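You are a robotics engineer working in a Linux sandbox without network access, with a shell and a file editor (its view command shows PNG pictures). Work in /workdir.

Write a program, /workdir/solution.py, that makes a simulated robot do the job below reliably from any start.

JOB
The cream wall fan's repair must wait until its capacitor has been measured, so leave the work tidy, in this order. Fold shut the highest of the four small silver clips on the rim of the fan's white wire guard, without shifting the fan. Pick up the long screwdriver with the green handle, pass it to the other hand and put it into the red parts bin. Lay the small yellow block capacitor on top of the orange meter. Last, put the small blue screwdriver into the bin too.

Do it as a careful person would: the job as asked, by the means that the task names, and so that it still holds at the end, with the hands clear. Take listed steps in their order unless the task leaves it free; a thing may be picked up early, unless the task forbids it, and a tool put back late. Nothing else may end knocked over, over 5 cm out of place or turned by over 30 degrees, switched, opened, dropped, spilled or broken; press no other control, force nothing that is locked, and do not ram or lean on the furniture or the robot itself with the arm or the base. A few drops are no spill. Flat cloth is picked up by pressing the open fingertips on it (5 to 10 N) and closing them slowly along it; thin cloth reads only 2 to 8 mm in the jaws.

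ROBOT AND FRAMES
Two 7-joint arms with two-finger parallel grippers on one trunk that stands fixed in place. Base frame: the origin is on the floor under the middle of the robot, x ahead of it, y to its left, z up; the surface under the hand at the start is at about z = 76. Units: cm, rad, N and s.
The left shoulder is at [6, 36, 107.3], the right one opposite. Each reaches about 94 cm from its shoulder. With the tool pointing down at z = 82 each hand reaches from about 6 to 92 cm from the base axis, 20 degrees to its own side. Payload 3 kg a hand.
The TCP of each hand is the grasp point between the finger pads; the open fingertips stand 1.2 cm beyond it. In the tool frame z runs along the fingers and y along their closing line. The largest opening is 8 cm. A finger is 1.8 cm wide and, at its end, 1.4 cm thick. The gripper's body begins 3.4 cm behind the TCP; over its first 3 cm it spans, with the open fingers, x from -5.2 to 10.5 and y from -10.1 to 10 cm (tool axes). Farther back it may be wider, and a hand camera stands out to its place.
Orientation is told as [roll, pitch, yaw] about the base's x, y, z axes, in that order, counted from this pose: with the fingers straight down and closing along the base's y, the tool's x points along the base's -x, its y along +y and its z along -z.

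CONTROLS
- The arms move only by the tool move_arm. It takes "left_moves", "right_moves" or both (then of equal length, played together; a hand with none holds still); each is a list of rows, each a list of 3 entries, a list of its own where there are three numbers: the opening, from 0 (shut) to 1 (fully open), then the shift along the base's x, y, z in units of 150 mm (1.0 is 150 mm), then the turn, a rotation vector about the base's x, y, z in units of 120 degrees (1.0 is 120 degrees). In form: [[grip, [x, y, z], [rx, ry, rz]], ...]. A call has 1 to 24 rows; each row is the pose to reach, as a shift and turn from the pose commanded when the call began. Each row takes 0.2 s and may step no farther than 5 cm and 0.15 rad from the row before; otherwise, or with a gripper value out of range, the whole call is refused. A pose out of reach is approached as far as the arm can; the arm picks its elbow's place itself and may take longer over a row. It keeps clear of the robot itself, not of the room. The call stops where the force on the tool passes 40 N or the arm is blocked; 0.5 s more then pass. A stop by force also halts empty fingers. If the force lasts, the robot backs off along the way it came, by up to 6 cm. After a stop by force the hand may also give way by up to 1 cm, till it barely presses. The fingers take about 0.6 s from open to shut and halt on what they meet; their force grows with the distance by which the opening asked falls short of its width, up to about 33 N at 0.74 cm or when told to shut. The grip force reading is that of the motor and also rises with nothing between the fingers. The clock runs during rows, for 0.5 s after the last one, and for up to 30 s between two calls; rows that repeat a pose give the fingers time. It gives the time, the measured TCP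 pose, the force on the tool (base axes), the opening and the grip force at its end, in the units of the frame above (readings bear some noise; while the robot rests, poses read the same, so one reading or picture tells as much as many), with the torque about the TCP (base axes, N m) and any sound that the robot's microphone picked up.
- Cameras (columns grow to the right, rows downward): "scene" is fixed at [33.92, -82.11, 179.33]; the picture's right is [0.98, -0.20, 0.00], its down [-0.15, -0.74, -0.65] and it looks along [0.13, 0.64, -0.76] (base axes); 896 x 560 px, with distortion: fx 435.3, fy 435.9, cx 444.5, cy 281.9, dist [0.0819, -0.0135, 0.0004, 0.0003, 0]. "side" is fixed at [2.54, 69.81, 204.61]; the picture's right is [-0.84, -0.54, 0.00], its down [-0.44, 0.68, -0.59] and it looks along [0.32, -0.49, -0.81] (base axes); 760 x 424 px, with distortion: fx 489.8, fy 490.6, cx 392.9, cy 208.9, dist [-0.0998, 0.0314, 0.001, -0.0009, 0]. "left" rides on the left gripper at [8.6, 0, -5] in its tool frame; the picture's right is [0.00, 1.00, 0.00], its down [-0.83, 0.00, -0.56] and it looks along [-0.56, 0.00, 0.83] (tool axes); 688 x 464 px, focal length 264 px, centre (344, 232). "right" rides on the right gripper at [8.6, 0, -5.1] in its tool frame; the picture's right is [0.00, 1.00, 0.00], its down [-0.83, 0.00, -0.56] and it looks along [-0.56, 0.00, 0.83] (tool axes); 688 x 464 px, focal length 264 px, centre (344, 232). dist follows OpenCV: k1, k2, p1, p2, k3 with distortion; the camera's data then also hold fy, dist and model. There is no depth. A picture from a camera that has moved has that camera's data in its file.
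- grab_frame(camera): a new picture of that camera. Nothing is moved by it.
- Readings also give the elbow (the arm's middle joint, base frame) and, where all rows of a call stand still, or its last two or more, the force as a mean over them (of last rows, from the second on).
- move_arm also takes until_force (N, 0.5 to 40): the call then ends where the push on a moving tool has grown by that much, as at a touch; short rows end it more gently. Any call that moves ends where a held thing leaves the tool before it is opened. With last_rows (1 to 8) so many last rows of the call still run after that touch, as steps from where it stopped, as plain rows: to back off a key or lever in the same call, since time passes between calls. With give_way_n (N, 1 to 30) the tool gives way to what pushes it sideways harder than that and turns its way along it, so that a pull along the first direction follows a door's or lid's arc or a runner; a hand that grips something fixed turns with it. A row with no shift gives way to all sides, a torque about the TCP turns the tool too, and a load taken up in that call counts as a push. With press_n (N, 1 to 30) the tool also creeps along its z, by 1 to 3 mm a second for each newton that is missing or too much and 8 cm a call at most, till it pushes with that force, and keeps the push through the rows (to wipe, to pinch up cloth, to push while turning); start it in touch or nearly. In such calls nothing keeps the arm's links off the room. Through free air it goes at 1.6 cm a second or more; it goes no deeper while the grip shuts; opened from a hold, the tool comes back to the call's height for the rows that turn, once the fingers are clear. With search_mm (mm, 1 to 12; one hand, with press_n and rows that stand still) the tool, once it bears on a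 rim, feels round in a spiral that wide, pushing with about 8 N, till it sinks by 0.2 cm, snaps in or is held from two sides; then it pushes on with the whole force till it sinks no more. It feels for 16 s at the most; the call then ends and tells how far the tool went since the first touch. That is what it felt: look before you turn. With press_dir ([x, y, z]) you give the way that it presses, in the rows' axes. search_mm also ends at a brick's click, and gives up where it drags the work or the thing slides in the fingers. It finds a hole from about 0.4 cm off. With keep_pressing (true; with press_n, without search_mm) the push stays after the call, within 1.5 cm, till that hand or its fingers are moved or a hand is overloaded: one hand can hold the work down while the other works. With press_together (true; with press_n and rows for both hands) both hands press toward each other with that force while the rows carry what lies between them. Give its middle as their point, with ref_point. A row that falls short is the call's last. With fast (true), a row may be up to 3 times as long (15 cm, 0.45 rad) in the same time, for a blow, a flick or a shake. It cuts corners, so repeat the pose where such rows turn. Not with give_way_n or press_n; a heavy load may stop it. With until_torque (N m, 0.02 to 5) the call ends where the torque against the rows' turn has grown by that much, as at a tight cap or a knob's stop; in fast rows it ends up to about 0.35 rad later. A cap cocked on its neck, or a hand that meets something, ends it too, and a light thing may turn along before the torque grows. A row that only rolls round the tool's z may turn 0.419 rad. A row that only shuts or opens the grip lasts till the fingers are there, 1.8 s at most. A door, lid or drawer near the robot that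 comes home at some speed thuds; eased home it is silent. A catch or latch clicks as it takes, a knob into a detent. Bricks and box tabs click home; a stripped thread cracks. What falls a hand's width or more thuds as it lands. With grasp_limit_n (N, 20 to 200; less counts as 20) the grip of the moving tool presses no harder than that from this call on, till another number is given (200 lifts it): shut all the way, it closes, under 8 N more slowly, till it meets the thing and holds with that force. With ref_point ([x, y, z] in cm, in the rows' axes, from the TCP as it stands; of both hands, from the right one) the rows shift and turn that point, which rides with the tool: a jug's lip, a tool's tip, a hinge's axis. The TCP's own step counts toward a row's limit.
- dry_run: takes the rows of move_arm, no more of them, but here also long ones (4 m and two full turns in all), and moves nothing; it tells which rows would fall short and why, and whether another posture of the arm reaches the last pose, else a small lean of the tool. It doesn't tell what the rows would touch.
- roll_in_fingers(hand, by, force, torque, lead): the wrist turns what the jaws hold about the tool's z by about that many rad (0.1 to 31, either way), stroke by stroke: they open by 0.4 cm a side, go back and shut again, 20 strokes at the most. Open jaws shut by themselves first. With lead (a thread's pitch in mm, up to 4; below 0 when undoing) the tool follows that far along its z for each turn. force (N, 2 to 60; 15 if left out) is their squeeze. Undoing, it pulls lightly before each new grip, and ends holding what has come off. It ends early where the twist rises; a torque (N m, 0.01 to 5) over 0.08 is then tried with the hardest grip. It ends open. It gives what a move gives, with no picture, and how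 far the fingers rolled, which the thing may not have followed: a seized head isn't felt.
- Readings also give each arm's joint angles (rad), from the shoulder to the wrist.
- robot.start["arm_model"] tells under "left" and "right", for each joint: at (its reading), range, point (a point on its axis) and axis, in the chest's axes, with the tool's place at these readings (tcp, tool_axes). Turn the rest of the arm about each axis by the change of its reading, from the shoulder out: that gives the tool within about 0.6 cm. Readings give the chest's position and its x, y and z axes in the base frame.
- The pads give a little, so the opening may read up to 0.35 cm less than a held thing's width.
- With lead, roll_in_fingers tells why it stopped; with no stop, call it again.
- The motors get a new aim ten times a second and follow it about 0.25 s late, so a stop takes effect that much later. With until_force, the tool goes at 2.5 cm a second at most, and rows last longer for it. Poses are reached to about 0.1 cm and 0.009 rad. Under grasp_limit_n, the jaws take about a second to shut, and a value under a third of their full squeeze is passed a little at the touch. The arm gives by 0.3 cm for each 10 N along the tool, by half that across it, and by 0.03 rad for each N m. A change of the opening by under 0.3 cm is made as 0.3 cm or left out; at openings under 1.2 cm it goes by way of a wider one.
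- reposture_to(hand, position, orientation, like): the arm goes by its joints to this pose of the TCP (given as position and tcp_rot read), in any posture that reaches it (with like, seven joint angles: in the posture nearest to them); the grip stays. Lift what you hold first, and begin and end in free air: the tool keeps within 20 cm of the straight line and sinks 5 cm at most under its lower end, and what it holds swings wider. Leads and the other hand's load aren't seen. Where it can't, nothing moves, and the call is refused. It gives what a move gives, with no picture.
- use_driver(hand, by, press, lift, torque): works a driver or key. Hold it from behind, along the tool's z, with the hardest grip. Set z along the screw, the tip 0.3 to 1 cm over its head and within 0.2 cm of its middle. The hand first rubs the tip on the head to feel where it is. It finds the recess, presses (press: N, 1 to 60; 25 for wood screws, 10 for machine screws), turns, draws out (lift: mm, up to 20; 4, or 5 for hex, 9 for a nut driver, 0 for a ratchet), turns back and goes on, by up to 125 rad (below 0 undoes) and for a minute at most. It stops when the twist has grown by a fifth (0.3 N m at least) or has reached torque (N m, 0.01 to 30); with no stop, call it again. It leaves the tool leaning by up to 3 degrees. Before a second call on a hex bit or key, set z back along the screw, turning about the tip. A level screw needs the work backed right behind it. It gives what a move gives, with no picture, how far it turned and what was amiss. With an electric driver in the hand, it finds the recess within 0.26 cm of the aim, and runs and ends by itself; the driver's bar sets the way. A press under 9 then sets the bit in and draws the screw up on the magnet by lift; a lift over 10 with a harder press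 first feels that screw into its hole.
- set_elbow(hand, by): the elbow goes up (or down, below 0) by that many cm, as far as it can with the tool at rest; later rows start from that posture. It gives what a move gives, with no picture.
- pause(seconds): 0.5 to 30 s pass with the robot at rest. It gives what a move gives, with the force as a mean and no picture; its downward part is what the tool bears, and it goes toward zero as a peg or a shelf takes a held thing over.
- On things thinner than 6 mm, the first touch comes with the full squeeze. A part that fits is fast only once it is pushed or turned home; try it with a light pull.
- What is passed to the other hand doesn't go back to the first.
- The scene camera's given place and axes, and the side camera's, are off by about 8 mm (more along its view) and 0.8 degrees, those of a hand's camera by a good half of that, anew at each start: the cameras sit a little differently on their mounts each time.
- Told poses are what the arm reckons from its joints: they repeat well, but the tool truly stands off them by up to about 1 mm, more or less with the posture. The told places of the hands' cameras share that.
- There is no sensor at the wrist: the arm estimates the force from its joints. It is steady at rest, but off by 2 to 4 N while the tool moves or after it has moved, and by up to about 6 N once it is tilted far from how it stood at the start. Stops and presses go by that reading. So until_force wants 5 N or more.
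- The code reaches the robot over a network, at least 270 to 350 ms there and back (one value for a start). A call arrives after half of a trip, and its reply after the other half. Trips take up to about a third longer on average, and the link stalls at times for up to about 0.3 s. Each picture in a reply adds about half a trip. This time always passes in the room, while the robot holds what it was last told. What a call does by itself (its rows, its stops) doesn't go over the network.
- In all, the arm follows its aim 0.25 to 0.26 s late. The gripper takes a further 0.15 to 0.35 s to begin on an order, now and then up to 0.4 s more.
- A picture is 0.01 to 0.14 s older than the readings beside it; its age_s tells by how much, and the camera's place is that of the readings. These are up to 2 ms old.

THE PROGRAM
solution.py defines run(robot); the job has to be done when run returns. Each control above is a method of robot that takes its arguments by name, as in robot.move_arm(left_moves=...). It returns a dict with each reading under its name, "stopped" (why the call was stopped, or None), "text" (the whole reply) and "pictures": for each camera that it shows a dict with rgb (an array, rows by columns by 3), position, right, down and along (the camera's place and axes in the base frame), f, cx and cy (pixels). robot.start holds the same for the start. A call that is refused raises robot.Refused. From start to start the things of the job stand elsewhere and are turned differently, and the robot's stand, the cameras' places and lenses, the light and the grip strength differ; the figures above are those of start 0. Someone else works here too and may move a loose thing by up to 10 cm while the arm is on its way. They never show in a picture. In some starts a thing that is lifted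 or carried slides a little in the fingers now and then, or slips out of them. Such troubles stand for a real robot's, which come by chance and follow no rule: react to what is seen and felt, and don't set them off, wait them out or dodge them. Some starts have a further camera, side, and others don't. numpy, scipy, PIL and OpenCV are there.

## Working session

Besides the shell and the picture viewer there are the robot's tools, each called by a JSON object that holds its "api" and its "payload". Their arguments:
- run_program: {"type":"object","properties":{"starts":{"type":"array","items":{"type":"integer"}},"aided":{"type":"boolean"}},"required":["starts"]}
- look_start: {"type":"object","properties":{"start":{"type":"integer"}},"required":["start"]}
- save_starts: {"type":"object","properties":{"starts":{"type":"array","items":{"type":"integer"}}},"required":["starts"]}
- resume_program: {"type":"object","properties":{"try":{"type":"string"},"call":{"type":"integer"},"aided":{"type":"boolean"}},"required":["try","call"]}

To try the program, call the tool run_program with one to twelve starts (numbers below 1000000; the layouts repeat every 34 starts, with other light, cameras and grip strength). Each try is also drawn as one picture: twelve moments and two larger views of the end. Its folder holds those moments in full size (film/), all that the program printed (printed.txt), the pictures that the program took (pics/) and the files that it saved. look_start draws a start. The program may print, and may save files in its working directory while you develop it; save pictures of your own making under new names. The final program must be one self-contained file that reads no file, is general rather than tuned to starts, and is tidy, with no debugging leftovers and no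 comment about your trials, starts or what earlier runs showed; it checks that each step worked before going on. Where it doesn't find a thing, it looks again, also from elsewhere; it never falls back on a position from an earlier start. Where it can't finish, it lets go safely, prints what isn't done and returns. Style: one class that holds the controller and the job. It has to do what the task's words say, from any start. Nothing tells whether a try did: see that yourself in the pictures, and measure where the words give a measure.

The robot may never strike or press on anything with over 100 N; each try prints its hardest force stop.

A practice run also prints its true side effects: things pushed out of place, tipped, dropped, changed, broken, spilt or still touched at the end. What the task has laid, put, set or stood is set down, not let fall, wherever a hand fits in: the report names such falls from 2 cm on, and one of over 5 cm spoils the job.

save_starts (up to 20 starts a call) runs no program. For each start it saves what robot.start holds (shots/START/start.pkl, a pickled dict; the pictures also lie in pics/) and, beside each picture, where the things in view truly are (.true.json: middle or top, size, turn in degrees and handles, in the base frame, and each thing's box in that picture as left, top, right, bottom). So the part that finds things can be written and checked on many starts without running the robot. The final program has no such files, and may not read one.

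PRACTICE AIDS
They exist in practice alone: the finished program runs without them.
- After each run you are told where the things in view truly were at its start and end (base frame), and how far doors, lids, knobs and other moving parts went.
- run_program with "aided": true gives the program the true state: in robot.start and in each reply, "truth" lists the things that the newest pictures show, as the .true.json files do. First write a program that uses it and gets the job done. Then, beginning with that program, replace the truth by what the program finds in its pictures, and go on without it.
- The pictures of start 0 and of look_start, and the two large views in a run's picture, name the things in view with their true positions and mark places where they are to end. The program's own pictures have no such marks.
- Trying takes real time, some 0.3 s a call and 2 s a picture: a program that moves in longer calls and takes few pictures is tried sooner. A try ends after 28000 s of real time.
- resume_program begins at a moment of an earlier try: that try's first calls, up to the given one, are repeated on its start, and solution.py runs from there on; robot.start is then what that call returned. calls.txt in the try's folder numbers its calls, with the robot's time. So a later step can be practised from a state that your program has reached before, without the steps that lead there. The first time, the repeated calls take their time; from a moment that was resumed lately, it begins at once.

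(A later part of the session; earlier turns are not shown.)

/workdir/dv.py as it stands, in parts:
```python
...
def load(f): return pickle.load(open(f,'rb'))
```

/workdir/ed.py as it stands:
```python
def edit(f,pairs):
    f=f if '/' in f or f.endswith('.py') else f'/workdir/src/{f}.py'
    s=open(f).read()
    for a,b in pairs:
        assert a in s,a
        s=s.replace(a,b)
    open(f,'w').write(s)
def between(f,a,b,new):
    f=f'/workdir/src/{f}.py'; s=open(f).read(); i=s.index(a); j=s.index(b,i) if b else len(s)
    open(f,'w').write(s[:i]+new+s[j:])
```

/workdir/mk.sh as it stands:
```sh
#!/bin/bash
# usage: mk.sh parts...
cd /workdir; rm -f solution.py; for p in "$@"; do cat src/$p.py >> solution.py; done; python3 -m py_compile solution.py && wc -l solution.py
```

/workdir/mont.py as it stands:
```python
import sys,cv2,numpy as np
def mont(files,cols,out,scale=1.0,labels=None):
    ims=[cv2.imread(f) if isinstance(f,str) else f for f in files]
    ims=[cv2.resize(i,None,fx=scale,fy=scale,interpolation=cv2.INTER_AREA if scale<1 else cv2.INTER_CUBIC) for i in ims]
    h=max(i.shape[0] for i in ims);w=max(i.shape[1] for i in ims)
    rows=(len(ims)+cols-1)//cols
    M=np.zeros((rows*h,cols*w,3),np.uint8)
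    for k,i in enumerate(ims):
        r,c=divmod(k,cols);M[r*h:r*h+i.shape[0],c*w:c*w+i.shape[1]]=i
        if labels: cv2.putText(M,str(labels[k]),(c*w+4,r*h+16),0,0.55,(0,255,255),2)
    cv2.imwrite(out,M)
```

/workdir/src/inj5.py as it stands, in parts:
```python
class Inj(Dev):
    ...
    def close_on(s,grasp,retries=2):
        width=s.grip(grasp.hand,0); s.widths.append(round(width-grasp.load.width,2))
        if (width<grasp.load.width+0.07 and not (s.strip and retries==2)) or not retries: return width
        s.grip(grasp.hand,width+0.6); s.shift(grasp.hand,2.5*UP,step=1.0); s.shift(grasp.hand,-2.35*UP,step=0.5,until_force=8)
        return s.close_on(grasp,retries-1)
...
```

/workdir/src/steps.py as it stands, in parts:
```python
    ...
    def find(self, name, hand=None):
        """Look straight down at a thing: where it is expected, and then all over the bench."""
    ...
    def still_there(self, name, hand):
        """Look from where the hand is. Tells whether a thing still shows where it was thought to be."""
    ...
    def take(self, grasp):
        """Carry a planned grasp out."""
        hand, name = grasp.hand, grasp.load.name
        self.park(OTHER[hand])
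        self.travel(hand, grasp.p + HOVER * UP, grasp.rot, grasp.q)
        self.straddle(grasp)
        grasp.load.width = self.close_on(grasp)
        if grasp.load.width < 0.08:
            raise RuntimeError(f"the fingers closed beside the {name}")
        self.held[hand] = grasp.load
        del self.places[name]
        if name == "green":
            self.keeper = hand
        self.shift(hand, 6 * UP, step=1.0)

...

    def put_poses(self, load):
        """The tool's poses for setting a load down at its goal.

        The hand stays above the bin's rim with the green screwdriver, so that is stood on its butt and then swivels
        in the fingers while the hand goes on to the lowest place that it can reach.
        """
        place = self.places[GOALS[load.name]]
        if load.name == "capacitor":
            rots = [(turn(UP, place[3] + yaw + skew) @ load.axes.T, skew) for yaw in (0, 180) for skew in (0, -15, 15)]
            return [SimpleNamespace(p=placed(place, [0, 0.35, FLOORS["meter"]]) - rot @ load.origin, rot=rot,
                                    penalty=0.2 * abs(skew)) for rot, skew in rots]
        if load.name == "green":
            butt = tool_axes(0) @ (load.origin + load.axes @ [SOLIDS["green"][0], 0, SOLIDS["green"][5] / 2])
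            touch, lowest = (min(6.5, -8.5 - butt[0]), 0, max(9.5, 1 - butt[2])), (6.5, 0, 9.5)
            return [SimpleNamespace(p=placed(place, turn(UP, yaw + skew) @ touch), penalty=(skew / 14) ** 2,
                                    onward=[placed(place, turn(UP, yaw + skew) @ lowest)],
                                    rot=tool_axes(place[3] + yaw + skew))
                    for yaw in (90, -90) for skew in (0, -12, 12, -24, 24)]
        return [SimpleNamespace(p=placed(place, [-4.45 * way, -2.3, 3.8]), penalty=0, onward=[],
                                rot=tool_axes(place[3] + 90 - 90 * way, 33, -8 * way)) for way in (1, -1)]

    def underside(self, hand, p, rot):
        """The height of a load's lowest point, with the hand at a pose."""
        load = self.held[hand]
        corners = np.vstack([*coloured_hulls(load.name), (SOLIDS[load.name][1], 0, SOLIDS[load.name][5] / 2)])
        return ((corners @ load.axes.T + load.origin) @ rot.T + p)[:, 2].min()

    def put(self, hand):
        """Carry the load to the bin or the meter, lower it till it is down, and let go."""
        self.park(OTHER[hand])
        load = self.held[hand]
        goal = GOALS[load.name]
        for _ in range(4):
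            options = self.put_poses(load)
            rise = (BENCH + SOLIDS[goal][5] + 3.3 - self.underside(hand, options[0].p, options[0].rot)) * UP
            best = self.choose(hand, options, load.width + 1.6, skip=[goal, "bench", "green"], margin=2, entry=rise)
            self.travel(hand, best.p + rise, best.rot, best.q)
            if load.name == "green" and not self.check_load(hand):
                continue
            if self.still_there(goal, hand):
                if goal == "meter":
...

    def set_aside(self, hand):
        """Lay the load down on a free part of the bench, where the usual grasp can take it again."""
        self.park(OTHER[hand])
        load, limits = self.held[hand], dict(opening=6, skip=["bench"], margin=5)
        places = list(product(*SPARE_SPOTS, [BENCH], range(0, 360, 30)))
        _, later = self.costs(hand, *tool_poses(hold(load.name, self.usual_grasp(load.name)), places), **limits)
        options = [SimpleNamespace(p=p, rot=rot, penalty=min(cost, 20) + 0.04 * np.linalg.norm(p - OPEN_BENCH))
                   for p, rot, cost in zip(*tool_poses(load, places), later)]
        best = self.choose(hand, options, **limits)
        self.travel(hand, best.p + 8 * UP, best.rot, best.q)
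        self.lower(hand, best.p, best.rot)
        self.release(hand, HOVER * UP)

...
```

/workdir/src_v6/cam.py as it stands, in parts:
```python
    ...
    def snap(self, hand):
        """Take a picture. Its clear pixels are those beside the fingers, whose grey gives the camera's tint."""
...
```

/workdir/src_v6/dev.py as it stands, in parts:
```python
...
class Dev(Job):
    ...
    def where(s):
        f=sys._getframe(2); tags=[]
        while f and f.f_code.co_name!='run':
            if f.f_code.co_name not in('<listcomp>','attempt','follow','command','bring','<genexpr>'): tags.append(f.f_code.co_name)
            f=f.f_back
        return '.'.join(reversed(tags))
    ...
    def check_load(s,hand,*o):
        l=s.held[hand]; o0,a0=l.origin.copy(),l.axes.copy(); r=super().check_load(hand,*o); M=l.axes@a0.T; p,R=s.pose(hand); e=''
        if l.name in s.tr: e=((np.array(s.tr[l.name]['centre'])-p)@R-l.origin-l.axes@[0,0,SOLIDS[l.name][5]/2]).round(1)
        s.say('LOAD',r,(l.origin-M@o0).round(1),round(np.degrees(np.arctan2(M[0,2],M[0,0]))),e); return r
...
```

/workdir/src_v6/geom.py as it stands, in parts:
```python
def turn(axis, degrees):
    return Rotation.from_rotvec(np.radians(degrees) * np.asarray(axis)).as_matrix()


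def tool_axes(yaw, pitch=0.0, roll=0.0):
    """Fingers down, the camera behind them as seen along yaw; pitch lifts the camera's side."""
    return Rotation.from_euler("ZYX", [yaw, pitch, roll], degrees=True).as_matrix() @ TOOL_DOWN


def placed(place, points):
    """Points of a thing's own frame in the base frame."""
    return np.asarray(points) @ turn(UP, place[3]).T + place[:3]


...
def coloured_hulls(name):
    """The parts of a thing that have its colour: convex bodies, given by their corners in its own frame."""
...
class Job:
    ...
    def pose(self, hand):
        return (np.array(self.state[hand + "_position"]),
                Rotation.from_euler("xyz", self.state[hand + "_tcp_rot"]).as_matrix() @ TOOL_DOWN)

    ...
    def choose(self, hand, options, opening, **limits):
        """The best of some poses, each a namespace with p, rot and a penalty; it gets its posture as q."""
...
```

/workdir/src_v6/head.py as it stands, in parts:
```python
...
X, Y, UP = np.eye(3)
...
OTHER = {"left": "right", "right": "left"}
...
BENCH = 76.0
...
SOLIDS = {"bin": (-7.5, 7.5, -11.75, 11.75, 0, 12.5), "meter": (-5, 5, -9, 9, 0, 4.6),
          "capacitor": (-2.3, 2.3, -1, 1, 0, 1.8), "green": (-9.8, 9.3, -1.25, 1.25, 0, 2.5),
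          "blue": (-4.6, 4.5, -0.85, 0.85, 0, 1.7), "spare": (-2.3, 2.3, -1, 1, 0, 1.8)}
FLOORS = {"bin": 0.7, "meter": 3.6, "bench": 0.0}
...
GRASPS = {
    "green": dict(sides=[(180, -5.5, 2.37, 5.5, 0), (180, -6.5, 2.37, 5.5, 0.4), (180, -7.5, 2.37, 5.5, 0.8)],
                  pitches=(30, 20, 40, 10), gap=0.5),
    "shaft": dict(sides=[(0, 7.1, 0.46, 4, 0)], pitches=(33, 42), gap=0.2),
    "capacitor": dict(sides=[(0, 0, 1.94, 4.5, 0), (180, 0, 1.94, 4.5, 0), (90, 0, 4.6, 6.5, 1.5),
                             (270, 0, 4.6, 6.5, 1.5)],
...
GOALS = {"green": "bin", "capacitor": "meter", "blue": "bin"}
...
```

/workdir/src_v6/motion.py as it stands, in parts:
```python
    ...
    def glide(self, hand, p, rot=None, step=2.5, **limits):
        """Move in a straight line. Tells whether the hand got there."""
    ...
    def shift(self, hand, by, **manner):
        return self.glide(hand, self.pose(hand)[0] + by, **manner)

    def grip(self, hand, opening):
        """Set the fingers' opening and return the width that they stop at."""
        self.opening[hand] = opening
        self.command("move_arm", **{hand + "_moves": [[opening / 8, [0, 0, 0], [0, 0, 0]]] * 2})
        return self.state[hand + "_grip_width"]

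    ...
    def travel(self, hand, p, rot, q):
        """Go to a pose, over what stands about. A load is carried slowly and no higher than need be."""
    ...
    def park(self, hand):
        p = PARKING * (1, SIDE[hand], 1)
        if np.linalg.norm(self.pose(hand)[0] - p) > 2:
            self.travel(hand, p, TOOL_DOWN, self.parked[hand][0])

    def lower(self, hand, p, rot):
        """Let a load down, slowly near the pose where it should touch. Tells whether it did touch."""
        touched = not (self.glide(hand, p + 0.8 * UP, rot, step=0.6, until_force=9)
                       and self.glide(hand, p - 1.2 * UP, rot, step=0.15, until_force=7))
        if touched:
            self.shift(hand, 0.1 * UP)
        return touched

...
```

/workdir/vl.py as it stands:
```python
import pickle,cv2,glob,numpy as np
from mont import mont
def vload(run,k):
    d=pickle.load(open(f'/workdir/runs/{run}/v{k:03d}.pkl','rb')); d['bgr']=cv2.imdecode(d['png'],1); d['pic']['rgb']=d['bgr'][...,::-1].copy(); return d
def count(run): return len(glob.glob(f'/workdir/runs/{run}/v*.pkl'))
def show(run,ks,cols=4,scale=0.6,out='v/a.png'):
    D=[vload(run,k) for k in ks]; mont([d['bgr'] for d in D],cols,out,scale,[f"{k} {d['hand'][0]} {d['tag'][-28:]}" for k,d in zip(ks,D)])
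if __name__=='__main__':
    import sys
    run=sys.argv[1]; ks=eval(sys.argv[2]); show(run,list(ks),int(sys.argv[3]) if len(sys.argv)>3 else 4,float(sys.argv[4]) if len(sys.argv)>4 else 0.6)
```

```bash
cd /workdir && python3 - <<'E'
from vl import *
L=[('046_start7',19),('046_start7',20),('046_start17',43),('046_start17',44),('046_start17',54),('046_start17',55),('046_start0',26),('046_start0',27),('046_start9',27)]
D=[vload(*a) for a in L]; mont([d['bgr'] for d in D],3,'v/a.png',0.75,[f"{a[0][4:]} {a[1]} {d['tag'][-22:]}" for a,d in zip(L,D)])
E
grep -n "limit\|40 N" runs/046_start17/log.txt | sed 's/ q\[[^]]*\]//' | cut -c1-150; grep -B8 "pic 44 " runs/046_start17/log.txt | sed 's/ q\[[^]]*\]//' | cut -c1-150;  grep -B8 "pic 27 " runs/046_start0/log.txt | sed 's/ q\[[^]]*\]//' | cut -c1-150
```

```text
238:  477 pick.take.close_on.grip r [90.2, -32.5, 77.8] F[-1, 0, 0] w0.35 stopped in row 1 (right hand): the force on the tool passed its limit 
288:  570 pick.take.close_on.grip r [74.7, -47.3, 79.2] F[2, -2, -1] w0.0 stopped in row 2 (right hand): the force on the tool passed its limit 
  429 pick.take.straddle.glide r [70.2, -34.6, 81.6] F[0, -1, -2] w4.55 
  432 pick.take.straddle.glide r [70.3, -34.5, 77.8] F[-1, 0, 0] w4.55 stopped in row 9 (right hand): the force on the tool changed by as muc
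  433 pick.take.straddle.shift.glide r [70.3, -34.5, 78.0] F[2, 1, -1] w4.55 
  [pic 43 right pick.take.straddle.still_there]
STILL blue score 0.68 apart 0.13 err [-0.18, 0.04, 0.16, -2.46]
  436 pick.take.close_on.grip r [70.3, -34.5, 78.1] F[2, 1, -1] w0.2 
  438 pick.take.shift.glide r [70.2, -34.5, 84.0] F[1, -1, -2] w0.2 
  440 shift.glide r [70.3, -34.5, 90.1] F[1, -2, -4] w0.2 
  [pic 44 right ]
  232 pick.take.straddle.glide r [61.7, -39.3, 81.7] F[2, 1, 1] w3.98 
  234 pick.take.straddle.glide r [61.8, -39.3, 77.9] F[2, 2, 3] w3.98 stopped in row 8 (right hand): the force on the tool changed by as muc
  235 pick.take.straddle.shift.glide r [61.8, -39.3, 78.1] F[2, 2, 1] w3.98 
  [pic 26 right pick.take.straddle.still_there]
STILL green score 1.01 apart 0.10 err [0.0, -0.09, 0.2, -0.03]
  238 pick.take.close_on.grip r [61.8, -39.2, 78.1] F[2, 2, 1] w0.2  heard: thud
  240 pick.take.shift.glide r [61.8, -39.3, 84.1] F[3, 2, 0] w0.2 
  242 shift.glide r [61.8, -39.3, 90.1] F[2, 2, 1] w0.2 
  [pic 27 right ]
```

View /workdir/v/a.png

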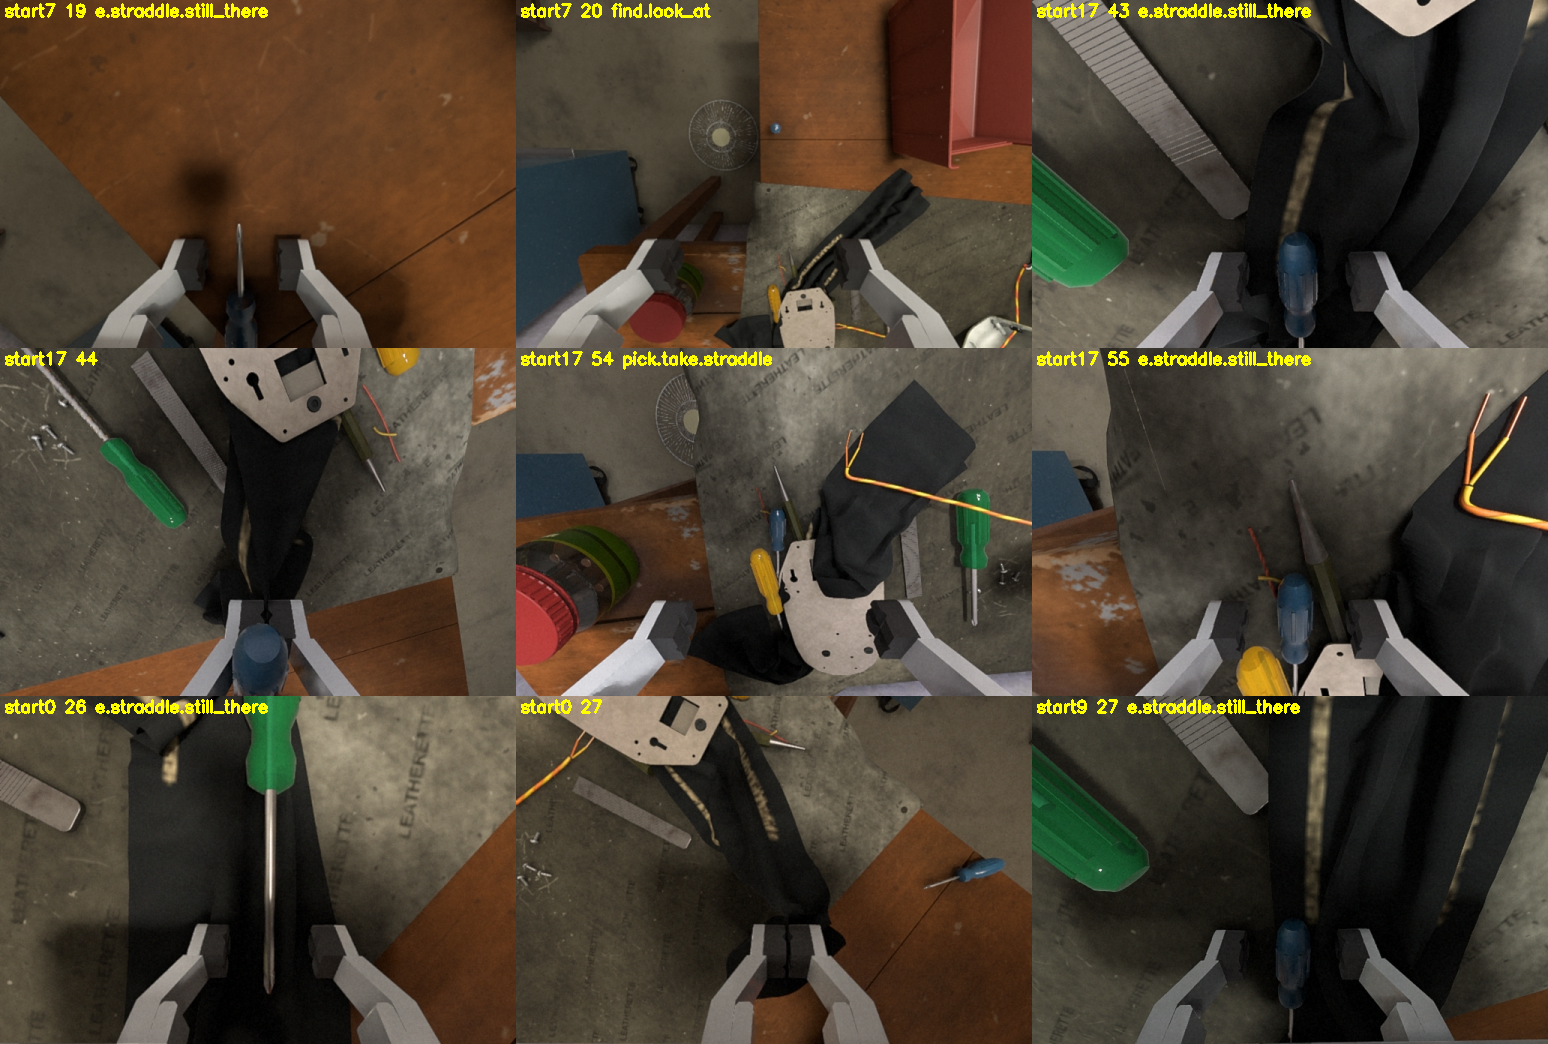

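```bash
cd /workdir; ls -ld --time-style=full-iso runs/04[1-6]_* | awk '{print $7,$9}' | cut -c1-8,19-; python3 - <<'E'
import glob,re,collections
C=collections.Counter(); S=[]
for d in sorted(glob.glob('/workdir/runs/03[1-7]_start*')):
    try: T=open(d+'/log.txt').read()
    except: continue
    i=T.find('STEP put the blue')
    if i<0: continue
    m=re.search(r'close_on\.grip \w \[.*?\] F\[.*?\] w([\d.]+)',T[i:])
    if m:
        k='shaft' if float(m[1])<0.5 else 'handle'; C[k]+=1
        if k=='shaft': S.append(d[-12:])
print(C,S)
E
```

```text
19:05:58 runs/041_start171
19:07:04 runs/041_start173
19:06:08 runs/041_start175
19:06:19 runs/041_start177
19:06:02 runs/041_start179
19:05:54 runs/041_start181
19:06:30 runs/041_start183
19:08:36 runs/041_start185
19:11:56 runs/041_start187
19:06:50 runs/041_start189
19:06:54 runs/041_start191
19:06:15 runs/041_start199
19:20:11 runs/042_start177
19:22:33 runs/043_start177
19:23:35 runs/044_start177
19:32:31 runs/045_start177
20:43:12 runs/046_start0
21:10:10 runs/046_start17
20:35:35 runs/046_start7
22:44:21 runs/046_start9
Counter({'handle': 48, 'shaft': 2}) ['s/033_start4', '037_start140']
```

```bash
cd /workdir && python3 - <<'E'
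from ed import *
edit('steps',[
('''        grasp.load.width = self.close_on(grasp)
        if grasp.load.width < 0.08:
            raise RuntimeError(f"the fingers closed beside the {name}")
        self.held[hand] = grasp.load
''','''        width = self.close_on(grasp)
        if width < 0.5 * grasp.load.width:
            self.grip(hand, grasp.opening)
            raise RuntimeError(f"the fingers closed beside the {name}")
        self.held[hand], grasp.load.width = grasp.load, width
''')])
E
cat > src/inj6.py <<'E'

class Inj(Dev):
    """only the green, hanging steeply"""
    def shut_clip(s):
        a=int(np.random.default_rng().choice([33,44,48,52])); GRASPS['shaft']['pitches']=(a,42); print('hang',a)
    def release(s,hand,way_out):
        if 'put' in s.where():
            s.snap(hand); print('before release',np.round(s.pose(hand)[0],1),s.state[hand+'_wrist_force'],s.tr['green']['centre'],s.tr['green']['foot_top_z'])
        super().release(hand,way_out)
    def bring(s,name):
        if name=='green': super().bring(name)
Dev0,Dev=Dev,Inj
E
./mk.sh head geom motion cam vis steps dev inj6
```

```text
1309 solution.py
```

{"api": "run_program", "payload": {"starts": [2,7,12,18,22,26], "aided": true}}

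```text
start 2: the program ran to its end; ended at 225 s after 83 calls; force stops 0; side effects: green screwdriver was dropped, not set down; green screwdriver was let fall 7 cm into its place; picture: runs/047_start2/film.png
truly, at the start (base frame, cm): upper loop-side guard clip middle [83.3, 37.6, 106.0], turned to 80.0 degrees (shut 0.0, open 80.0); green screwdriver middle [88.2, -15.3, 77.4], turned 11.0 degrees; odds bin middle [38.6, -18.1, 82.2], turned -74.0 degrees; old capacitor middle [47.5, -2.6, 76.9], turned -177.0 degrees; capacitor meter middle [33.2, 33.6, 78.3], turned 14.0 degrees; small blue screwdriver middle [46.8, -38.2, 76.8], turned 105.0 degrees
truly, at the end (base frame, cm): upper loop-side guard clip middle [83.3, 37.6, 106.0], turned to 80.0 degrees (shut 0.0, open 80.0); green screwdriver middle [39.7, -18.1, 77.6], turned -160.0 degrees; odds bin middle [38.5, -18.1, 82.2], turned -74.0 degrees; old capacitor middle [47.5, -2.6, 76.9], turned -177.0 degrees; capacitor meter middle [33.2, 33.6, 78.3], turned 14.0 degrees; small blue screwdriver middle [46.8, -38.2, 76.8], turned 105.0 degrees
truly, parts that move: upper loop-side guard clip turns from 0 (shut) to 80 (open) degrees: 80 at the start, 80 to 80 on the way, 80 at the end; pliers handle turns from 0 (shut) to 32 (open) degrees: 0.2 at the start, 0.2 to 0.2 on the way, 0.2 at the end; meter test key slides from 0 (shut) to 2 (open) mm: -0 at the start, -0 to -0 on the way, -0 at the end; meter needle turns from 0 (shut) to 90 (open) degrees: 0 at the start, 0 to 0 on the way, 0 at the end; fan head turns from 0 (shut) to 35 (open) degrees: 0.1 at the start, 0.1 to 0.1 on the way, 0.1 at the end; fan rotor turns from 0 (shut) to 360 (open) degrees: -0 at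 the start, -0 to -0 on the way, -0 at the end; fan tilt joint turns from 0 (shut) to 25 (open) degrees: -0 at the start, -0 to -0 on the way, -0 at the end; fan speed knob turns from 0 (shut) to 135 (open) degrees: 0 at the start, 0 to 0 on the way, 0 at the end
hang 52
before release [ 36.6 -18.6  91.4] [-1.2, 0.2, -1.7] [40.5, -17.5, 84.8] [76.5, 93.2]
All done.

start 7: the program ran to its end; ended at 229 s after 83 calls; force stops 0; side effects: none; picture: runs/047_start7/film.png
truly, at the start (base frame, cm): upper loop-side guard clip middle [73.3, 32.7, 106.0], turned to 80.0 degrees (shut 0.0, open 80.0); green screwdriver middle [78.2, -20.2, 77.4], turned 11.0 degrees; odds bin middle [31.8, -18.2, 82.2], turned 101.0 degrees; old capacitor middle [23.9, 4.7, 76.9], turned 72.0 degrees; capacitor meter middle [41.6, 31.0, 78.3], turned 64.0 degrees; small blue screwdriver middle [37.9, -44.6, 76.8], turned 143.0 degrees
truly, at the end (base frame, cm): upper loop-side guard clip middle [73.3, 32.7, 106.0], turned to 80.0 degrees (shut 0.0, open 80.0); green screwdriver middle [31.2, -17.9, 77.6], turned -174.0 degrees; odds bin middle [31.8, -18.2, 82.2], turned 101.0 degrees; old capacitor middle [23.9, 4.7, 76.9], turned 72.0 degrees; capacitor meter middle [41.6, 31.0, 78.3], turned 64.0 degrees; small blue screwdriver middle [37.9, -44.6, 76.8], turned 143.0 degrees
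truly, parts that move: upper loop-side guard clip turns from 0 (shut) to 80 (open) degrees: 80 at the start, 80 to 80 on the way, 80 at the end; fan head turns from 0 (shut) to 35 (open) degrees: 0.1 at the start, 0.1 to 0.1 on the way, 0.1 at the end; fan rotor turns from 0 (shut) to 360 (open) degrees: -0 at the start, -0 to -0 on the way, -0 at the end; fan tilt joint turns from 0 (shut) to 25 (open) degrees: -0 at the start, -0 to -0 on the way, -0 at the end; pliers handle turns from 0 (shut) to 32 (open) degrees: 0.2 at the start, 0.2 to 0.3 on the way, 0.3 at the end; meter test key slides from 0 (shut) to 2 (open) mm: -0 at the start, -0 to -0 on the way, -0 at the end; meter needle turns from 0 (shut) to 90 (open) degrees: 0 at the start, 0 to 0 on the way, 0 at the end; fan speed knob turns from 0 (shut) to 135 (open) degrees: 0 at the start, 0 to 0 on the way, 0 at the end
hang 44
before release [ 25.5 -19.4  85.6] [1.9, 0.8, -0.8] [31.8, -18.2, 81.8] [76.4, 87.3]
All done.

start 12: the program ran to its end; ended at 217 s after 76 calls; force stops 0; side effects: none; picture: runs/047_start12/film.png
truly, at the start (base frame, cm): upper loop-side guard clip middle [78.3, 32.7, 106.0], turned to 80.0 degrees (shut 0.0, open 80.0); green screwdriver middle [83.2, -20.2, 77.4], turned 11.0 degrees; odds bin middle [39.1, -14.4, 82.2], turned -85.0 degrees; old capacitor middle [35.1, 0.3, 76.9], turned 38.0 degrees; capacitor meter middle [45.2, 30.4, 78.3], turned -60.0 degrees; small blue screwdriver middle [44.4, -38.1, 76.8], turned 85.0 degrees
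truly, at the end (base frame, cm): upper loop-side guard clip middle [78.3, 32.7, 106.0], turned to 80.0 degrees (shut 0.0, open 80.0); green screwdriver middle [30.5, -12.0, 81.3], turned 142.0 degrees; odds bin middle [39.0, -14.4, 82.2], turned -85.0 degrees; old capacitor middle [35.1, 0.3, 76.9], turned 38.0 degrees; capacitor meter middle [45.2, 30.4, 78.3], turned -60.0 degrees; small blue screwdriver middle [44.4, -38.1, 76.8], turned 85.0 degrees
truly, parts that move: upper loop-side guard clip turns from 0 (shut) to 80 (open) degrees: 80 at the start, 80 to 80 on the way, 80 at the end; fan head turns from 0 (shut) to 35 (open) degrees: 0.1 at the start, 0.1 to 0.1 on the way, 0.1 at the end; pliers handle turns from 0 (shut) to 32 (open) degrees: 0.2 at the start, 0.2 to 0.2 on the way, 0.2 at the end; meter test key slides from 0 (shut) to 2 (open) mm: -0 at the start, -0 to -0 on the way, -0 at the end; meter needle turns from 0 (shut) to 90 (open) degrees: 0 at the start, 0 to 0 on the way, 0 at the end; fan rotor turns from 0 (shut) to 360 (open) degrees: -0 at the start, -0 to -0 on the way, -0 at the end; fan tilt joint turns from 0 (shut) to 25 (open) degrees: -0 at the start, -0 to -0 on the way, -0 at the end; fan speed knob turns from 0 (shut) to 135 (open) degrees: 0 at the start, 0 to 0 on the way, 0 at the end
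hang 48
Trying to pass the green screwdriver over and put it in the bin: the green left the left hand.
All done.

start 18: the program ran to its end; ended at 229 s after 81 calls; force stops 0; side effects: none; picture: runs/047_start18/film.png
truly, at the start (base frame, cm): upper loop-side guard clip middle [78.3, 22.6, 106.0], turned to 80.0 degrees (shut 0.0, open 80.0); green screwdriver middle [83.2, -30.3, 77.4], turned 11.0 degrees; odds bin middle [34.8, -19.5, 82.2], turned -178.0 degrees; old capacitor middle [25.6, -3.2, 76.9], turned -167.0 degrees; capacitor meter middle [35.5, 26.7, 78.3], turned 90.0 degrees; small blue screwdriver middle [33.4, -42.9, 76.8], turned -84.0 degrees
truly, at the end (base frame, cm): green screwdriver middle [34.9, -20.0, 77.6], turned -89.0 degrees; odds bin middle [34.8, -19.5, 82.2], turned -178.0 degrees; old capacitor middle [25.6, -3.2, 76.9], turned -167.0 degrees; capacitor meter middle [35.5, 26.7, 78.3], turned 90.0 degrees; small blue screwdriver middle [33.4, -42.9, 76.8], turned -84.0 degrees
truly, parts that move: upper loop-side guard clip turns from 0 (shut) to 80 (open) degrees: 80 at the start, 80 to 80 on the way, 80 at the end; fan head turns from 0 (shut) to 35 (open) degrees: 0.1 at the start, 0.1 to 0.1 on the way, 0.1 at the end; meter test key slides from 0 (shut) to 2 (open) mm: -0 at the start, -0 to -0 on the way, -0 at the end; meter needle turns from 0 (shut) to 90 (open) degrees: 0 at the start, 0 to 0 on the way, 0 at the end; fan rotor turns from 0 (shut) to 360 (open) degrees: -0 at the start, -0 to -0 on the way, -0 at the end; fan tilt joint turns from 0 (shut) to 25 (open) degrees: -0 at the start, -0 to -0 on the way, -0 at the end; upper neck-side guard clip turns from 0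 (shut) to 80 (open) degrees: 80 at the start, 80 to 80 on the way, 80 at the end; pliers handle turns from 0 (shut) to 32 (open) degrees: 0.2 at the start, 0.2 to 0.2 on the way, 0.2 at the end
hang 48
before release [ 35.1 -25.8  85.6] [-0.4, 2.3, 0.9] [34.9, -19.5, 81.8] [76.4, 87.2]
All done.

start 22: the program ran to its end; ended at 229 s after 81 calls; force stops 0; side effects: none; picture: runs/047_start22/film.png
truly, at the start (base frame, cm): upper loop-side guard clip middle [83.3, 32.6, 106.0], turned to 80.0 degrees (shut 0.0, open 80.0); green screwdriver middle [88.2, -20.3, 77.4], turned 11.0 degrees; odds bin middle [42.7, -17.9, 82.2], turned 122.0 degrees; old capacitor middle [43.0, -1.8, 76.9], turned 170.0 degrees; capacitor meter middle [45.8, 37.3, 78.3], turned -3.0 degrees; small blue screwdriver middle [31.7, -41.2, 76.8], turned -158.0 degrees; meter test key middle [45.4, 30.1, 79.8], slid to -0.0 (shut 0.0, open 0.2)
truly, at the end (base frame, cm): upper loop-side guard clip middle [83.3, 32.6, 106.0], turned to 80.0 degrees (shut 0.0, open 80.0); green screwdriver middle [42.3, -18.4, 77.6], turned -149.0 degrees; odds bin middle [42.7, -17.9, 82.2], turned 122.0 degrees; old capacitor middle [43.0, -1.8, 76.9], turned 170.0 degrees; capacitor meter middle [45.8, 37.3, 78.3], turned -3.0 degrees; small blue screwdriver middle [31.7, -41.2, 76.8], turned -158.0 degrees
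truly, parts that move: upper loop-side guard clip turns from 0 (shut) to 80 (open) degrees: 80 at the start, 80 to 80 on the way, 80 at the end; meter test key slides from 0 (shut) to 2 (open) mm: -0 at the start, -0 to -0 on the way, -0 at the end; pliers handle turns from 0 (shut) to 32 (open) degrees: 0.2 at the start, 0.2 to 0.2 on the way, 0.2 at the end; fan head turns from 0 (shut) to 35 (open) degrees: 0.1 at the start, 0.1 to 0.1 on the way, 0.1 at the end; fan rotor turns from 0 (shut) to 360 (open) degrees: -0 at the start, -0 to -0 on the way, -0 at the end; fan tilt joint turns from 0 (shut) to 25 (open) degrees: -0 at the start, -0 to -0 on the way, -0 at the end; lower loop-side guard clip turns from 0 (shut) to 80 (open) degrees: 80 at the start, 80 to 80 on the way, 80 at the end; meter needle turns from 0 (shut) to 90 (open) degrees: 0 at the start, 0 to 0 on the way, 0 at the end
hang 48
before release [ 37.2 -21.4  85.6] [1.7, -0.7, 0.0] [42.7, -18.1, 81.9] [76.4, 87.3]
All done.

start 26: the program ran to its end; ended at 232 s after 80 calls; force stops 0; side effects: none; picture: runs/047_start26/film.png
truly, at the start (base frame, cm): upper loop-side guard clip middle [78.3, 32.6, 106.0], turned to 80.0 degrees (shut 0.0, open 80.0); green screwdriver middle [83.2, -20.3, 77.4], turned 11.0 degrees; odds bin middle [36.1, -12.4, 82.2], turned -78.0 degrees; old capacitor middle [48.9, 16.2, 76.9], turned 96.0 degrees; capacitor meter middle [35.6, 20.3, 78.3], turned 42.0 degrees; small blue screwdriver middle [41.4, -38.7, 76.8], turned -8.0 degrees; brown switch wire middle [92.0, -5.6, 91.4]; black wire loop middle [93.4, -9.4, 90.3]
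truly, at the end (base frame, cm): upper loop-side guard clip middle [78.3, 32.6, 106.0], turned to 80.0 degrees (shut 0.0, open 80.0); green screwdriver middle [30.1, -14.8, 81.1], turned 174.0 degrees; odds bin middle [36.1, -12.4, 82.2], turned -78.0 degrees; old capacitor middle [48.9, 16.2, 76.9], turned 96.0 degrees; capacitor meter middle [35.6, 20.3, 78.3], turned 42.0 degrees; small blue screwdriver middle [41.4, -38.7, 76.8], turned -8.0 degrees
truly, parts that move: upper loop-side guard clip turns from 0 (shut) to 80 (open) degrees: 80 at the start, 80 to 80 on the way, 80 at the end; pliers handle turns from 0 (shut) to 32 (open) degrees: 0.2 at the start, 0.2 to 0.2 on the way, 0.2 at the end; meter test key slides from 0 (shut) to 2 (open) mm: -0 at the start, -0 to -0 on the way, -0 at the end; fan head turns from 0 (shut) to 35 (open) degrees: 0.1 at the start, 0.1 to 0.1 on the way, 0.1 at the end; fan rotor turns from 0 (shut) to 360 (open) degrees: -0 at the start, -0 to -0 on the way, -0 at the end; fan tilt joint turns from 0 (shut) to 25 (open) degrees: -0 at the start, -0 to -0 on the way, -0 at the end; meter needle turns from 0 (shut) to 90 (open) degrees: 0 at the start, 0 to 0 on the way, 0 at the end; fan speed knob turns from 0 (shut) to 135 (open) degrees: 0 at the start, 0 to 0 on the way, 0 at the end
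hang 48
Trying to pass the green screwdriver over and put it in the bin: the green left the left hand.
All done.
```

```bash
cd /workdir && for k in 2 12 26 18; do echo == $k; sed -n '/hand_over.*release.grip/,$p' runs/047_start$k/log.txt | sed 's/ q\[[^]]*\]//' | cut -c1-170 | head -24; done
```

```text
== 2
  174 hand_over.release.release.grip r [72.5, -25.7, 90.5] F[3, -2, 0] w3.92 
  175 hand_over.release.release.shift.glide r [72.8, -27.3, 92.7] F[2, 0, 0] w3.92 
  177 hand_over.release.release.shift.glide r [73.4, -30.8, 97.8] F[1, -1, -2] w3.92 
  181 put.park.travel.swing r [29.9, -78.0, 124.0] F[2, -2, 1] w3.92 
  185 put.travel.shift.glide l [76.8, -13.0, 111.0] F[-5, 5, 2] w0.43 
  190 put.travel.carry l [52.4, -16.4, 111.0] F[1, 3, 1] w0.43 
  194 put.travel.carry l [36.6, -18.6, 111.0] F[-2, 0, -2] w0.43 
  196 put.travel.glide l [36.6, -18.6, 105.7] F[-1, 0, -2] w0.43 
  [pic 23 left put.check_load.check_load]
LOAD True [-0.1  0.   0.4] -3 [ 0.1  0.  -0.1]
  [pic 24 left put.still_there]
STILL bin score 0.78 apart 0.07 err [-0.12, 0.02, 0.0, -0.45]
  203 put.glide l [36.7, -18.6, 93.8] F[-1, 1, 1] w0.43 
  205 put.glide l [36.7, -18.7, 91.3] F[-2, 0, -2] w0.43 stopped in row 6 (left hand): the force on the tool changed by as much
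  206 put.shift.glide l [36.6, -18.6, 91.4] F[-1, 0, -2] w0.43 
  [pic 25 left put.release]
PRINT before release [ 36.6 -18.6  91.4] [-1.2, 0.2, -1.7] [40.5, -17.5, 84.8] [76.5, 93.2]
  208 put.release.release.grip l [36.6, -18.6, 91.4] F[-1, 0, -1] w2.05 
  210 put.release.release.shift.glide l [36.6, -18.6, 96.4] F[-1, 2, -1] w2.05 
  212 put.release.release.shift.glide l [36.6, -18.6, 108.3] F[-1, -1, -1] w2.05 
  214 look_at.travel.swing l [32.9, -14.9, 110.4] F[-2, 1, 0] w2.05 
  216 look_at.grip l [33.0, -14.9, 110.3] F[-3, 1, 1] w7.96 
  [pic 26 left look_at]
LOC bin [38.4, -18.1, 76.0, 285.6] err [-0.1, 0.01, 0.0, -0.37] [(0.89, 38, -18, 286), (0.84, 40, -18, 466), (0.84, 40, -18, 466)]
== 12
  175 hand_over.release.release.grip r [64.5, -25.8, 90.6] F[0, 1, -3] w3.94 
  176 hand_over.release.release.shift.glide r [64.8, -27.4, 92.8] F[-1, 3, -2] w3.94 
  178 hand_over.release.release.shift.glide r [65.4, -31.1, 97.8] F[1, 0, -2] w3.94 
  182 put.park.travel.swing r [29.9, -78.0, 124.0] F[0, 1, 1] w3.94 
  186 put.travel.shift.glide l [68.6, -13.1, 111.0] F[5, 1, -3] w0.45 
  192 put.travel.carry l [49.2, -14.1, 111.1] F[2, 2, -3] w0.45 
  196 put.travel.carry l [36.3, -14.7, 111.0] F[1, 1, 0] w0.0 stopped in row 15 (left hand): the held thing left the tool; the comma heard: thud
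PRINT Trying to pass the green screwdriver over and put it in the bin: the green left the left hand.
  198 find.look_at.park.travel.swing.swing l [33.1, 31.7, 117.5] F[1, 0, 0] w0.0 
  202 find.look_at.park.travel.swing.swing l [30.0, 78.0, 124.1] F[1, 0, 0] w0.0 
  206 find.look_at.travel.swing r [48.2, -14.2, 114.4] F[1, 0, -1] w3.94 
  208 find.look_at.grip r [48.2, -14.3, 114.4] F[1, 0, -1] w7.96 
  [pic 23 right find.look_at]
LOC bin [39.0, -14.5, 76.0, 274.3] err [-0.04, -0.12, 0.0, -0.66] [(0.9, 39, -15, 274), (0.86, 41, -14, 454), (0.86, 41, -14, 455)]
  211 find.look_at.travel.swing r [50.7, -14.0, 104.4] F[-1, 1, 0] w7.96 
  [pic 24 right find.look_at]
LOC green [29.3, -12.0, 76.7, 506.3] err [-1.19, -0.02, 0.3, 4.33] BIG [(0.93, 29, -12, 506), (0.93, 29, -12, 146), (0.76, 37, -17, 327)]
STEP lay the capacitor on the meter
STEP put the blue screwdriver in the bin
STEP take the hands clear
STEP take the hands clear
  217 park.travel.swing r [30.0, -78.0, 124.0] F[1, 2, -2] w7.96 
PRINT All done.
== 26
  180 hand_over.release.release.grip r [64.5, -25.7, 90.7] F[-1, 0, -3] w3.96 
  181 hand_over.release.release.shift.glide r [64.8, -27.3, 92.9] F[0, 2, -3] w3.96 
  182 hand_over.release.release.shift.glide r [65.4, -30.9, 98.0] F[0, -1, -2] w3.96 
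  187 put.park.travel.swing r [30.0, -78.0, 124.0] F[0, 1, -1] w3.96 
  191 put.travel.shift.glide l [68.6, -13.1, 111.0] F[2, -1, 0] w0.43 
  196 put.travel.carry l [47.3, -13.1, 111.0] F[1, 0, 0] w0.43 
  200 put.travel.carry l [33.2, -13.0, 111.0] F[1, 1, 0] w0.43 
  202 put.travel.glide l [33.2, -13.0, 105.0] F[0, 2, -1] w0.43 
  [pic 23 left put.check_load.check_load]
LOAD True [0. 0. 0.] -1 [ 0.   0.  -0.1]
  [pic 24 left put.still_there]
STILL bin score 0.77 apart 0.30 err [-0.16, -0.03, 0.0, -0.15]
  209 put.glide l [33.2, -13.0, 93.2] F[-1, 1, 1] w0.0 stopped in row 24 (left hand): the held thing left the tool; the comma
PRINT Trying to pass the green screwdriver over and put it in the bin: the green left the left hand.
  212 find.look_at.park.travel.swing.swing l [31.6, 32.5, 108.6] F[0, 1, 1] w0.0 
  216 find.look_at.park.travel.swing.swing l [30.0, 78.0, 124.0] F[0, 1, -1] w0.0 
  220 find.look_at.travel.swing r [45.0, -11.8, 114.4] F[1, -1, 0] w3.96 
  222 find.look_at.grip r [45.0, -11.8, 114.4] F[1, -1, -1] w7.96 
  [pic 25 right find.look_at]
LOC bin [35.9, -12.4, 76.0, 281.9] err [-0.16, -0.04, 0.0, -0.14] [(0.9, 36, -12, 282), (0.86, 38, -12, 462), (0.86, 38, -12, 462)]
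  225 find.look_at.travel.swing r [47.4, -11.2, 104.3] F[1, 1, 1] w7.96 
  [pic 26 right find.look_at]
LOC green [29.2, -15.2, 76.7, 177.5] err [-0.93, -0.38, 0.6, 3.53] BIG [(0.99, 29, -15, 178), (0.99, 29, -15, 177), (0.78, 39, -16, -3)]
STEP lay the capacitor on the meter
== 18
  176 hand_over.release.release.grip r [64.5, -25.7, 90.5] F[1, 1, -2] w3.95 
  178 hand_over.release.release.shift.glide r [64.8, -27.3, 92.7] F[1, 0, -2] w3.95 
  179 hand_over.release.release.shift.glide r [65.4, -31.0, 97.6] F[4, 0, -2] w3.95 
  184 put.park.travel.swing r [30.0, -78.0, 124.0] F[3, 1, -2] w3.95 
  188 put.travel.shift.glide l [68.7, -13.0, 108.0] F[1, 1, -5] w0.45 
  193 put.travel.carry l [40.1, -20.8, 108.0] F[1, 2, -1] w0.45 
  195 put.travel.carry l [34.9, -22.3, 108.1] F[0, 2, -2] w0.45 
  196 put.travel.glide l [35.0, -22.2, 105.0] F[0, 2, -1] w0.45 
  [pic 23 left put.check_load.check_load]
LOAD True [-0.  0.  0.] 0 [0. 0. 0.]
  [pic 24 left put.still_there]
STILL bin score 0.78 apart 0.19 err [0.11, 0.11, 0.0, -0.4]
  204 put.glide l [35.0, -22.2, 93.0] F[1, 0, -1] w0.45 
  206 put.glide l [35.0, -22.2, 90.1] F[-1, 1, 0] w0.45 
  209 put.glide l [35.1, -25.8, 85.6] F[0, 2, 1] w0.45 
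  [pic 25 left put.release]
PRINT before release [ 35.1 -25.8  85.6] [-0.4, 2.3, 0.9] [34.9, -19.5, 81.8] [76.4, 87.2]
  211 put.release.release.grip l [35.1, -25.9, 85.5] F[0, 2, 0] w2.04 
  213 put.release.release.shift.glide l [35.1, -25.8, 90.5] F[0, 2, -2] w2.04 
  215 put.release.release.shift.glide l [35.1, -25.9, 102.5] F[1, 2, -1] w2.04 
  219 look_at.travel.swing l [40.4, -16.2, 110.3] F[0, 2, -2] w2.04 
  221 look_at.grip l [40.4, -16.2, 110.3] F[0, 2, -1] w8.01 
  [pic 26 left look_at]
LOC bin [34.9, -19.3, 76.0, 181.9] err [0.13, 0.16, 0.0, -0.1] [(0.89, 35, -19, 182), (0.84, 35, -22, 362), (0.54, 39, -23, 452)]
```

```bash
cd /workdir && python3 - <<'E'
from ed import *
between('steps','    def put_poses(self, load):','    def set_aside(self, hand):','''    def put_poses(self, load):
        """The tool's poses for setting a load down at its goal.

        The hand that holds the green screwdriver does not fit into the bin. So it stands the screwdriver on its butt
        and goes onward, to just above the rim, while the screwdriver swivels flatter between the fingers.
        """
        place = self.places[GOALS[load.name]]
        if load.name == "capacitor":
            rots = [(turn(UP, place[3] + yaw + skew) @ load.axes.T, skew) for yaw in (0, 180) for skew in (0, -15, 15)]
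            return [SimpleNamespace(p=placed(place, [0, 0.35, FLOORS["meter"]]) - rot @ load.origin, rot=rot,
                                    penalty=0.2 * abs(skew)) for rot, skew in rots]
        if load.name == "green":
            butt = tool_axes(0) @ (load.origin + load.axes @ [SOLIDS["green"][0], 0, SOLIDS["green"][5] / 2])
            along, height, lowest = min(6.5, -8.5 - butt[0]), max(9.5, 1 - butt[2]), 9.5
            path = np.array([(along, 0, height), (6.5, 0, 0.4 * height + 0.6 * lowest), (6.5, 0, lowest)])
            return [SimpleNamespace(p=p, onward=onward, rot=tool_axes(place[3] + yaw + skew), penalty=(skew / 14) ** 2)
                    for yaw in (90, -90) for skew in (0, -12, 12, -24, 24)
                    for p, *onward in [placed(place, path @ turn(UP, yaw + skew).T)]]
        return [SimpleNamespace(p=placed(place, [-4.45 * way, -2.3, 3.8]), onward=[], penalty=0,
                                rot=tool_axes(place[3] + 90 - 90 * way, 33, -8 * way)) for way in (1, -1)]

    def underside(self, hand, p, rot):
        """The height of a load's lowest point over the bench, with the hand at a pose."""
        load = self.held[hand]
        corners = np.vstack([*coloured_hulls(load.name), (SOLIDS[load.name][1], 0, SOLIDS[load.name][5] / 2)])
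        return ((corners @ load.axes.T + load.origin) @ rot.T + p)[:, 2].min() - BENCH

    def set_down(self, hand, goal, pose):
        """Lower the load onto the meter or into the bin. Tells whether it is down, so that it may be let go."""
        if goal == "meter":
            return self.lower(hand, pose.p, pose.rot) and self.underside(hand, *self.pose(hand)) < FLOORS[goal] + 1.5
        for p in [pose.p, *pose.onward]:
            if not self.glide(hand, p, pose.rot, step=0.5, until_force=7):
                self.shift(hand, 0.1 * UP)
            if self.underside(hand, *self.pose(hand)) > FLOORS[goal] + 3.3:
                return False
        return not pose.onward or self.pose(hand)[0][2] < pose.onward[-1][2] + 1.2

    def put(self, hand):
        """Carry the load to the bin or the meter, see that this still stands there, set the load down and let go."""
        self.park(OTHER[hand])
        load = self.held[hand]
        goal = GOALS[load.name]
        for _ in range(4):
            options = self.put_poses(load)
            rise = (SOLIDS[goal][5] + 3.3 - self.underside(hand, options[0].p, options[0].rot)) * UP
            best = self.choose(hand, options, load.width + 1.6, skip=[goal, "bench", "green"], margin=2, entry=rise)
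            self.travel(hand, best.p + rise, best.rot, best.q)
            if load.name == "green" and not self.check_load(hand):
                continue
            if self.still_there(goal, hand):
                if self.set_down(hand, goal, best):
                    self.release(hand, rise + 2 * UP)
                    return
                self.shift(hand, (best.p + rise - self.pose(hand)[0]) * UP)
            self.find(goal, hand)
        raise RuntimeError(f"the {load.name} could not be set down at the {goal}")

''')
E
sed -i 's/\[33,44,48,52\]/[33,52,56,60]/' src/inj6.py
./mk.sh head geom motion cam vis steps dev inj6; awk 'length>120' src/steps.py; grep -n "underside" src/*.py | grep -v "^src/steps"
```

```text
1314 solution.py
```

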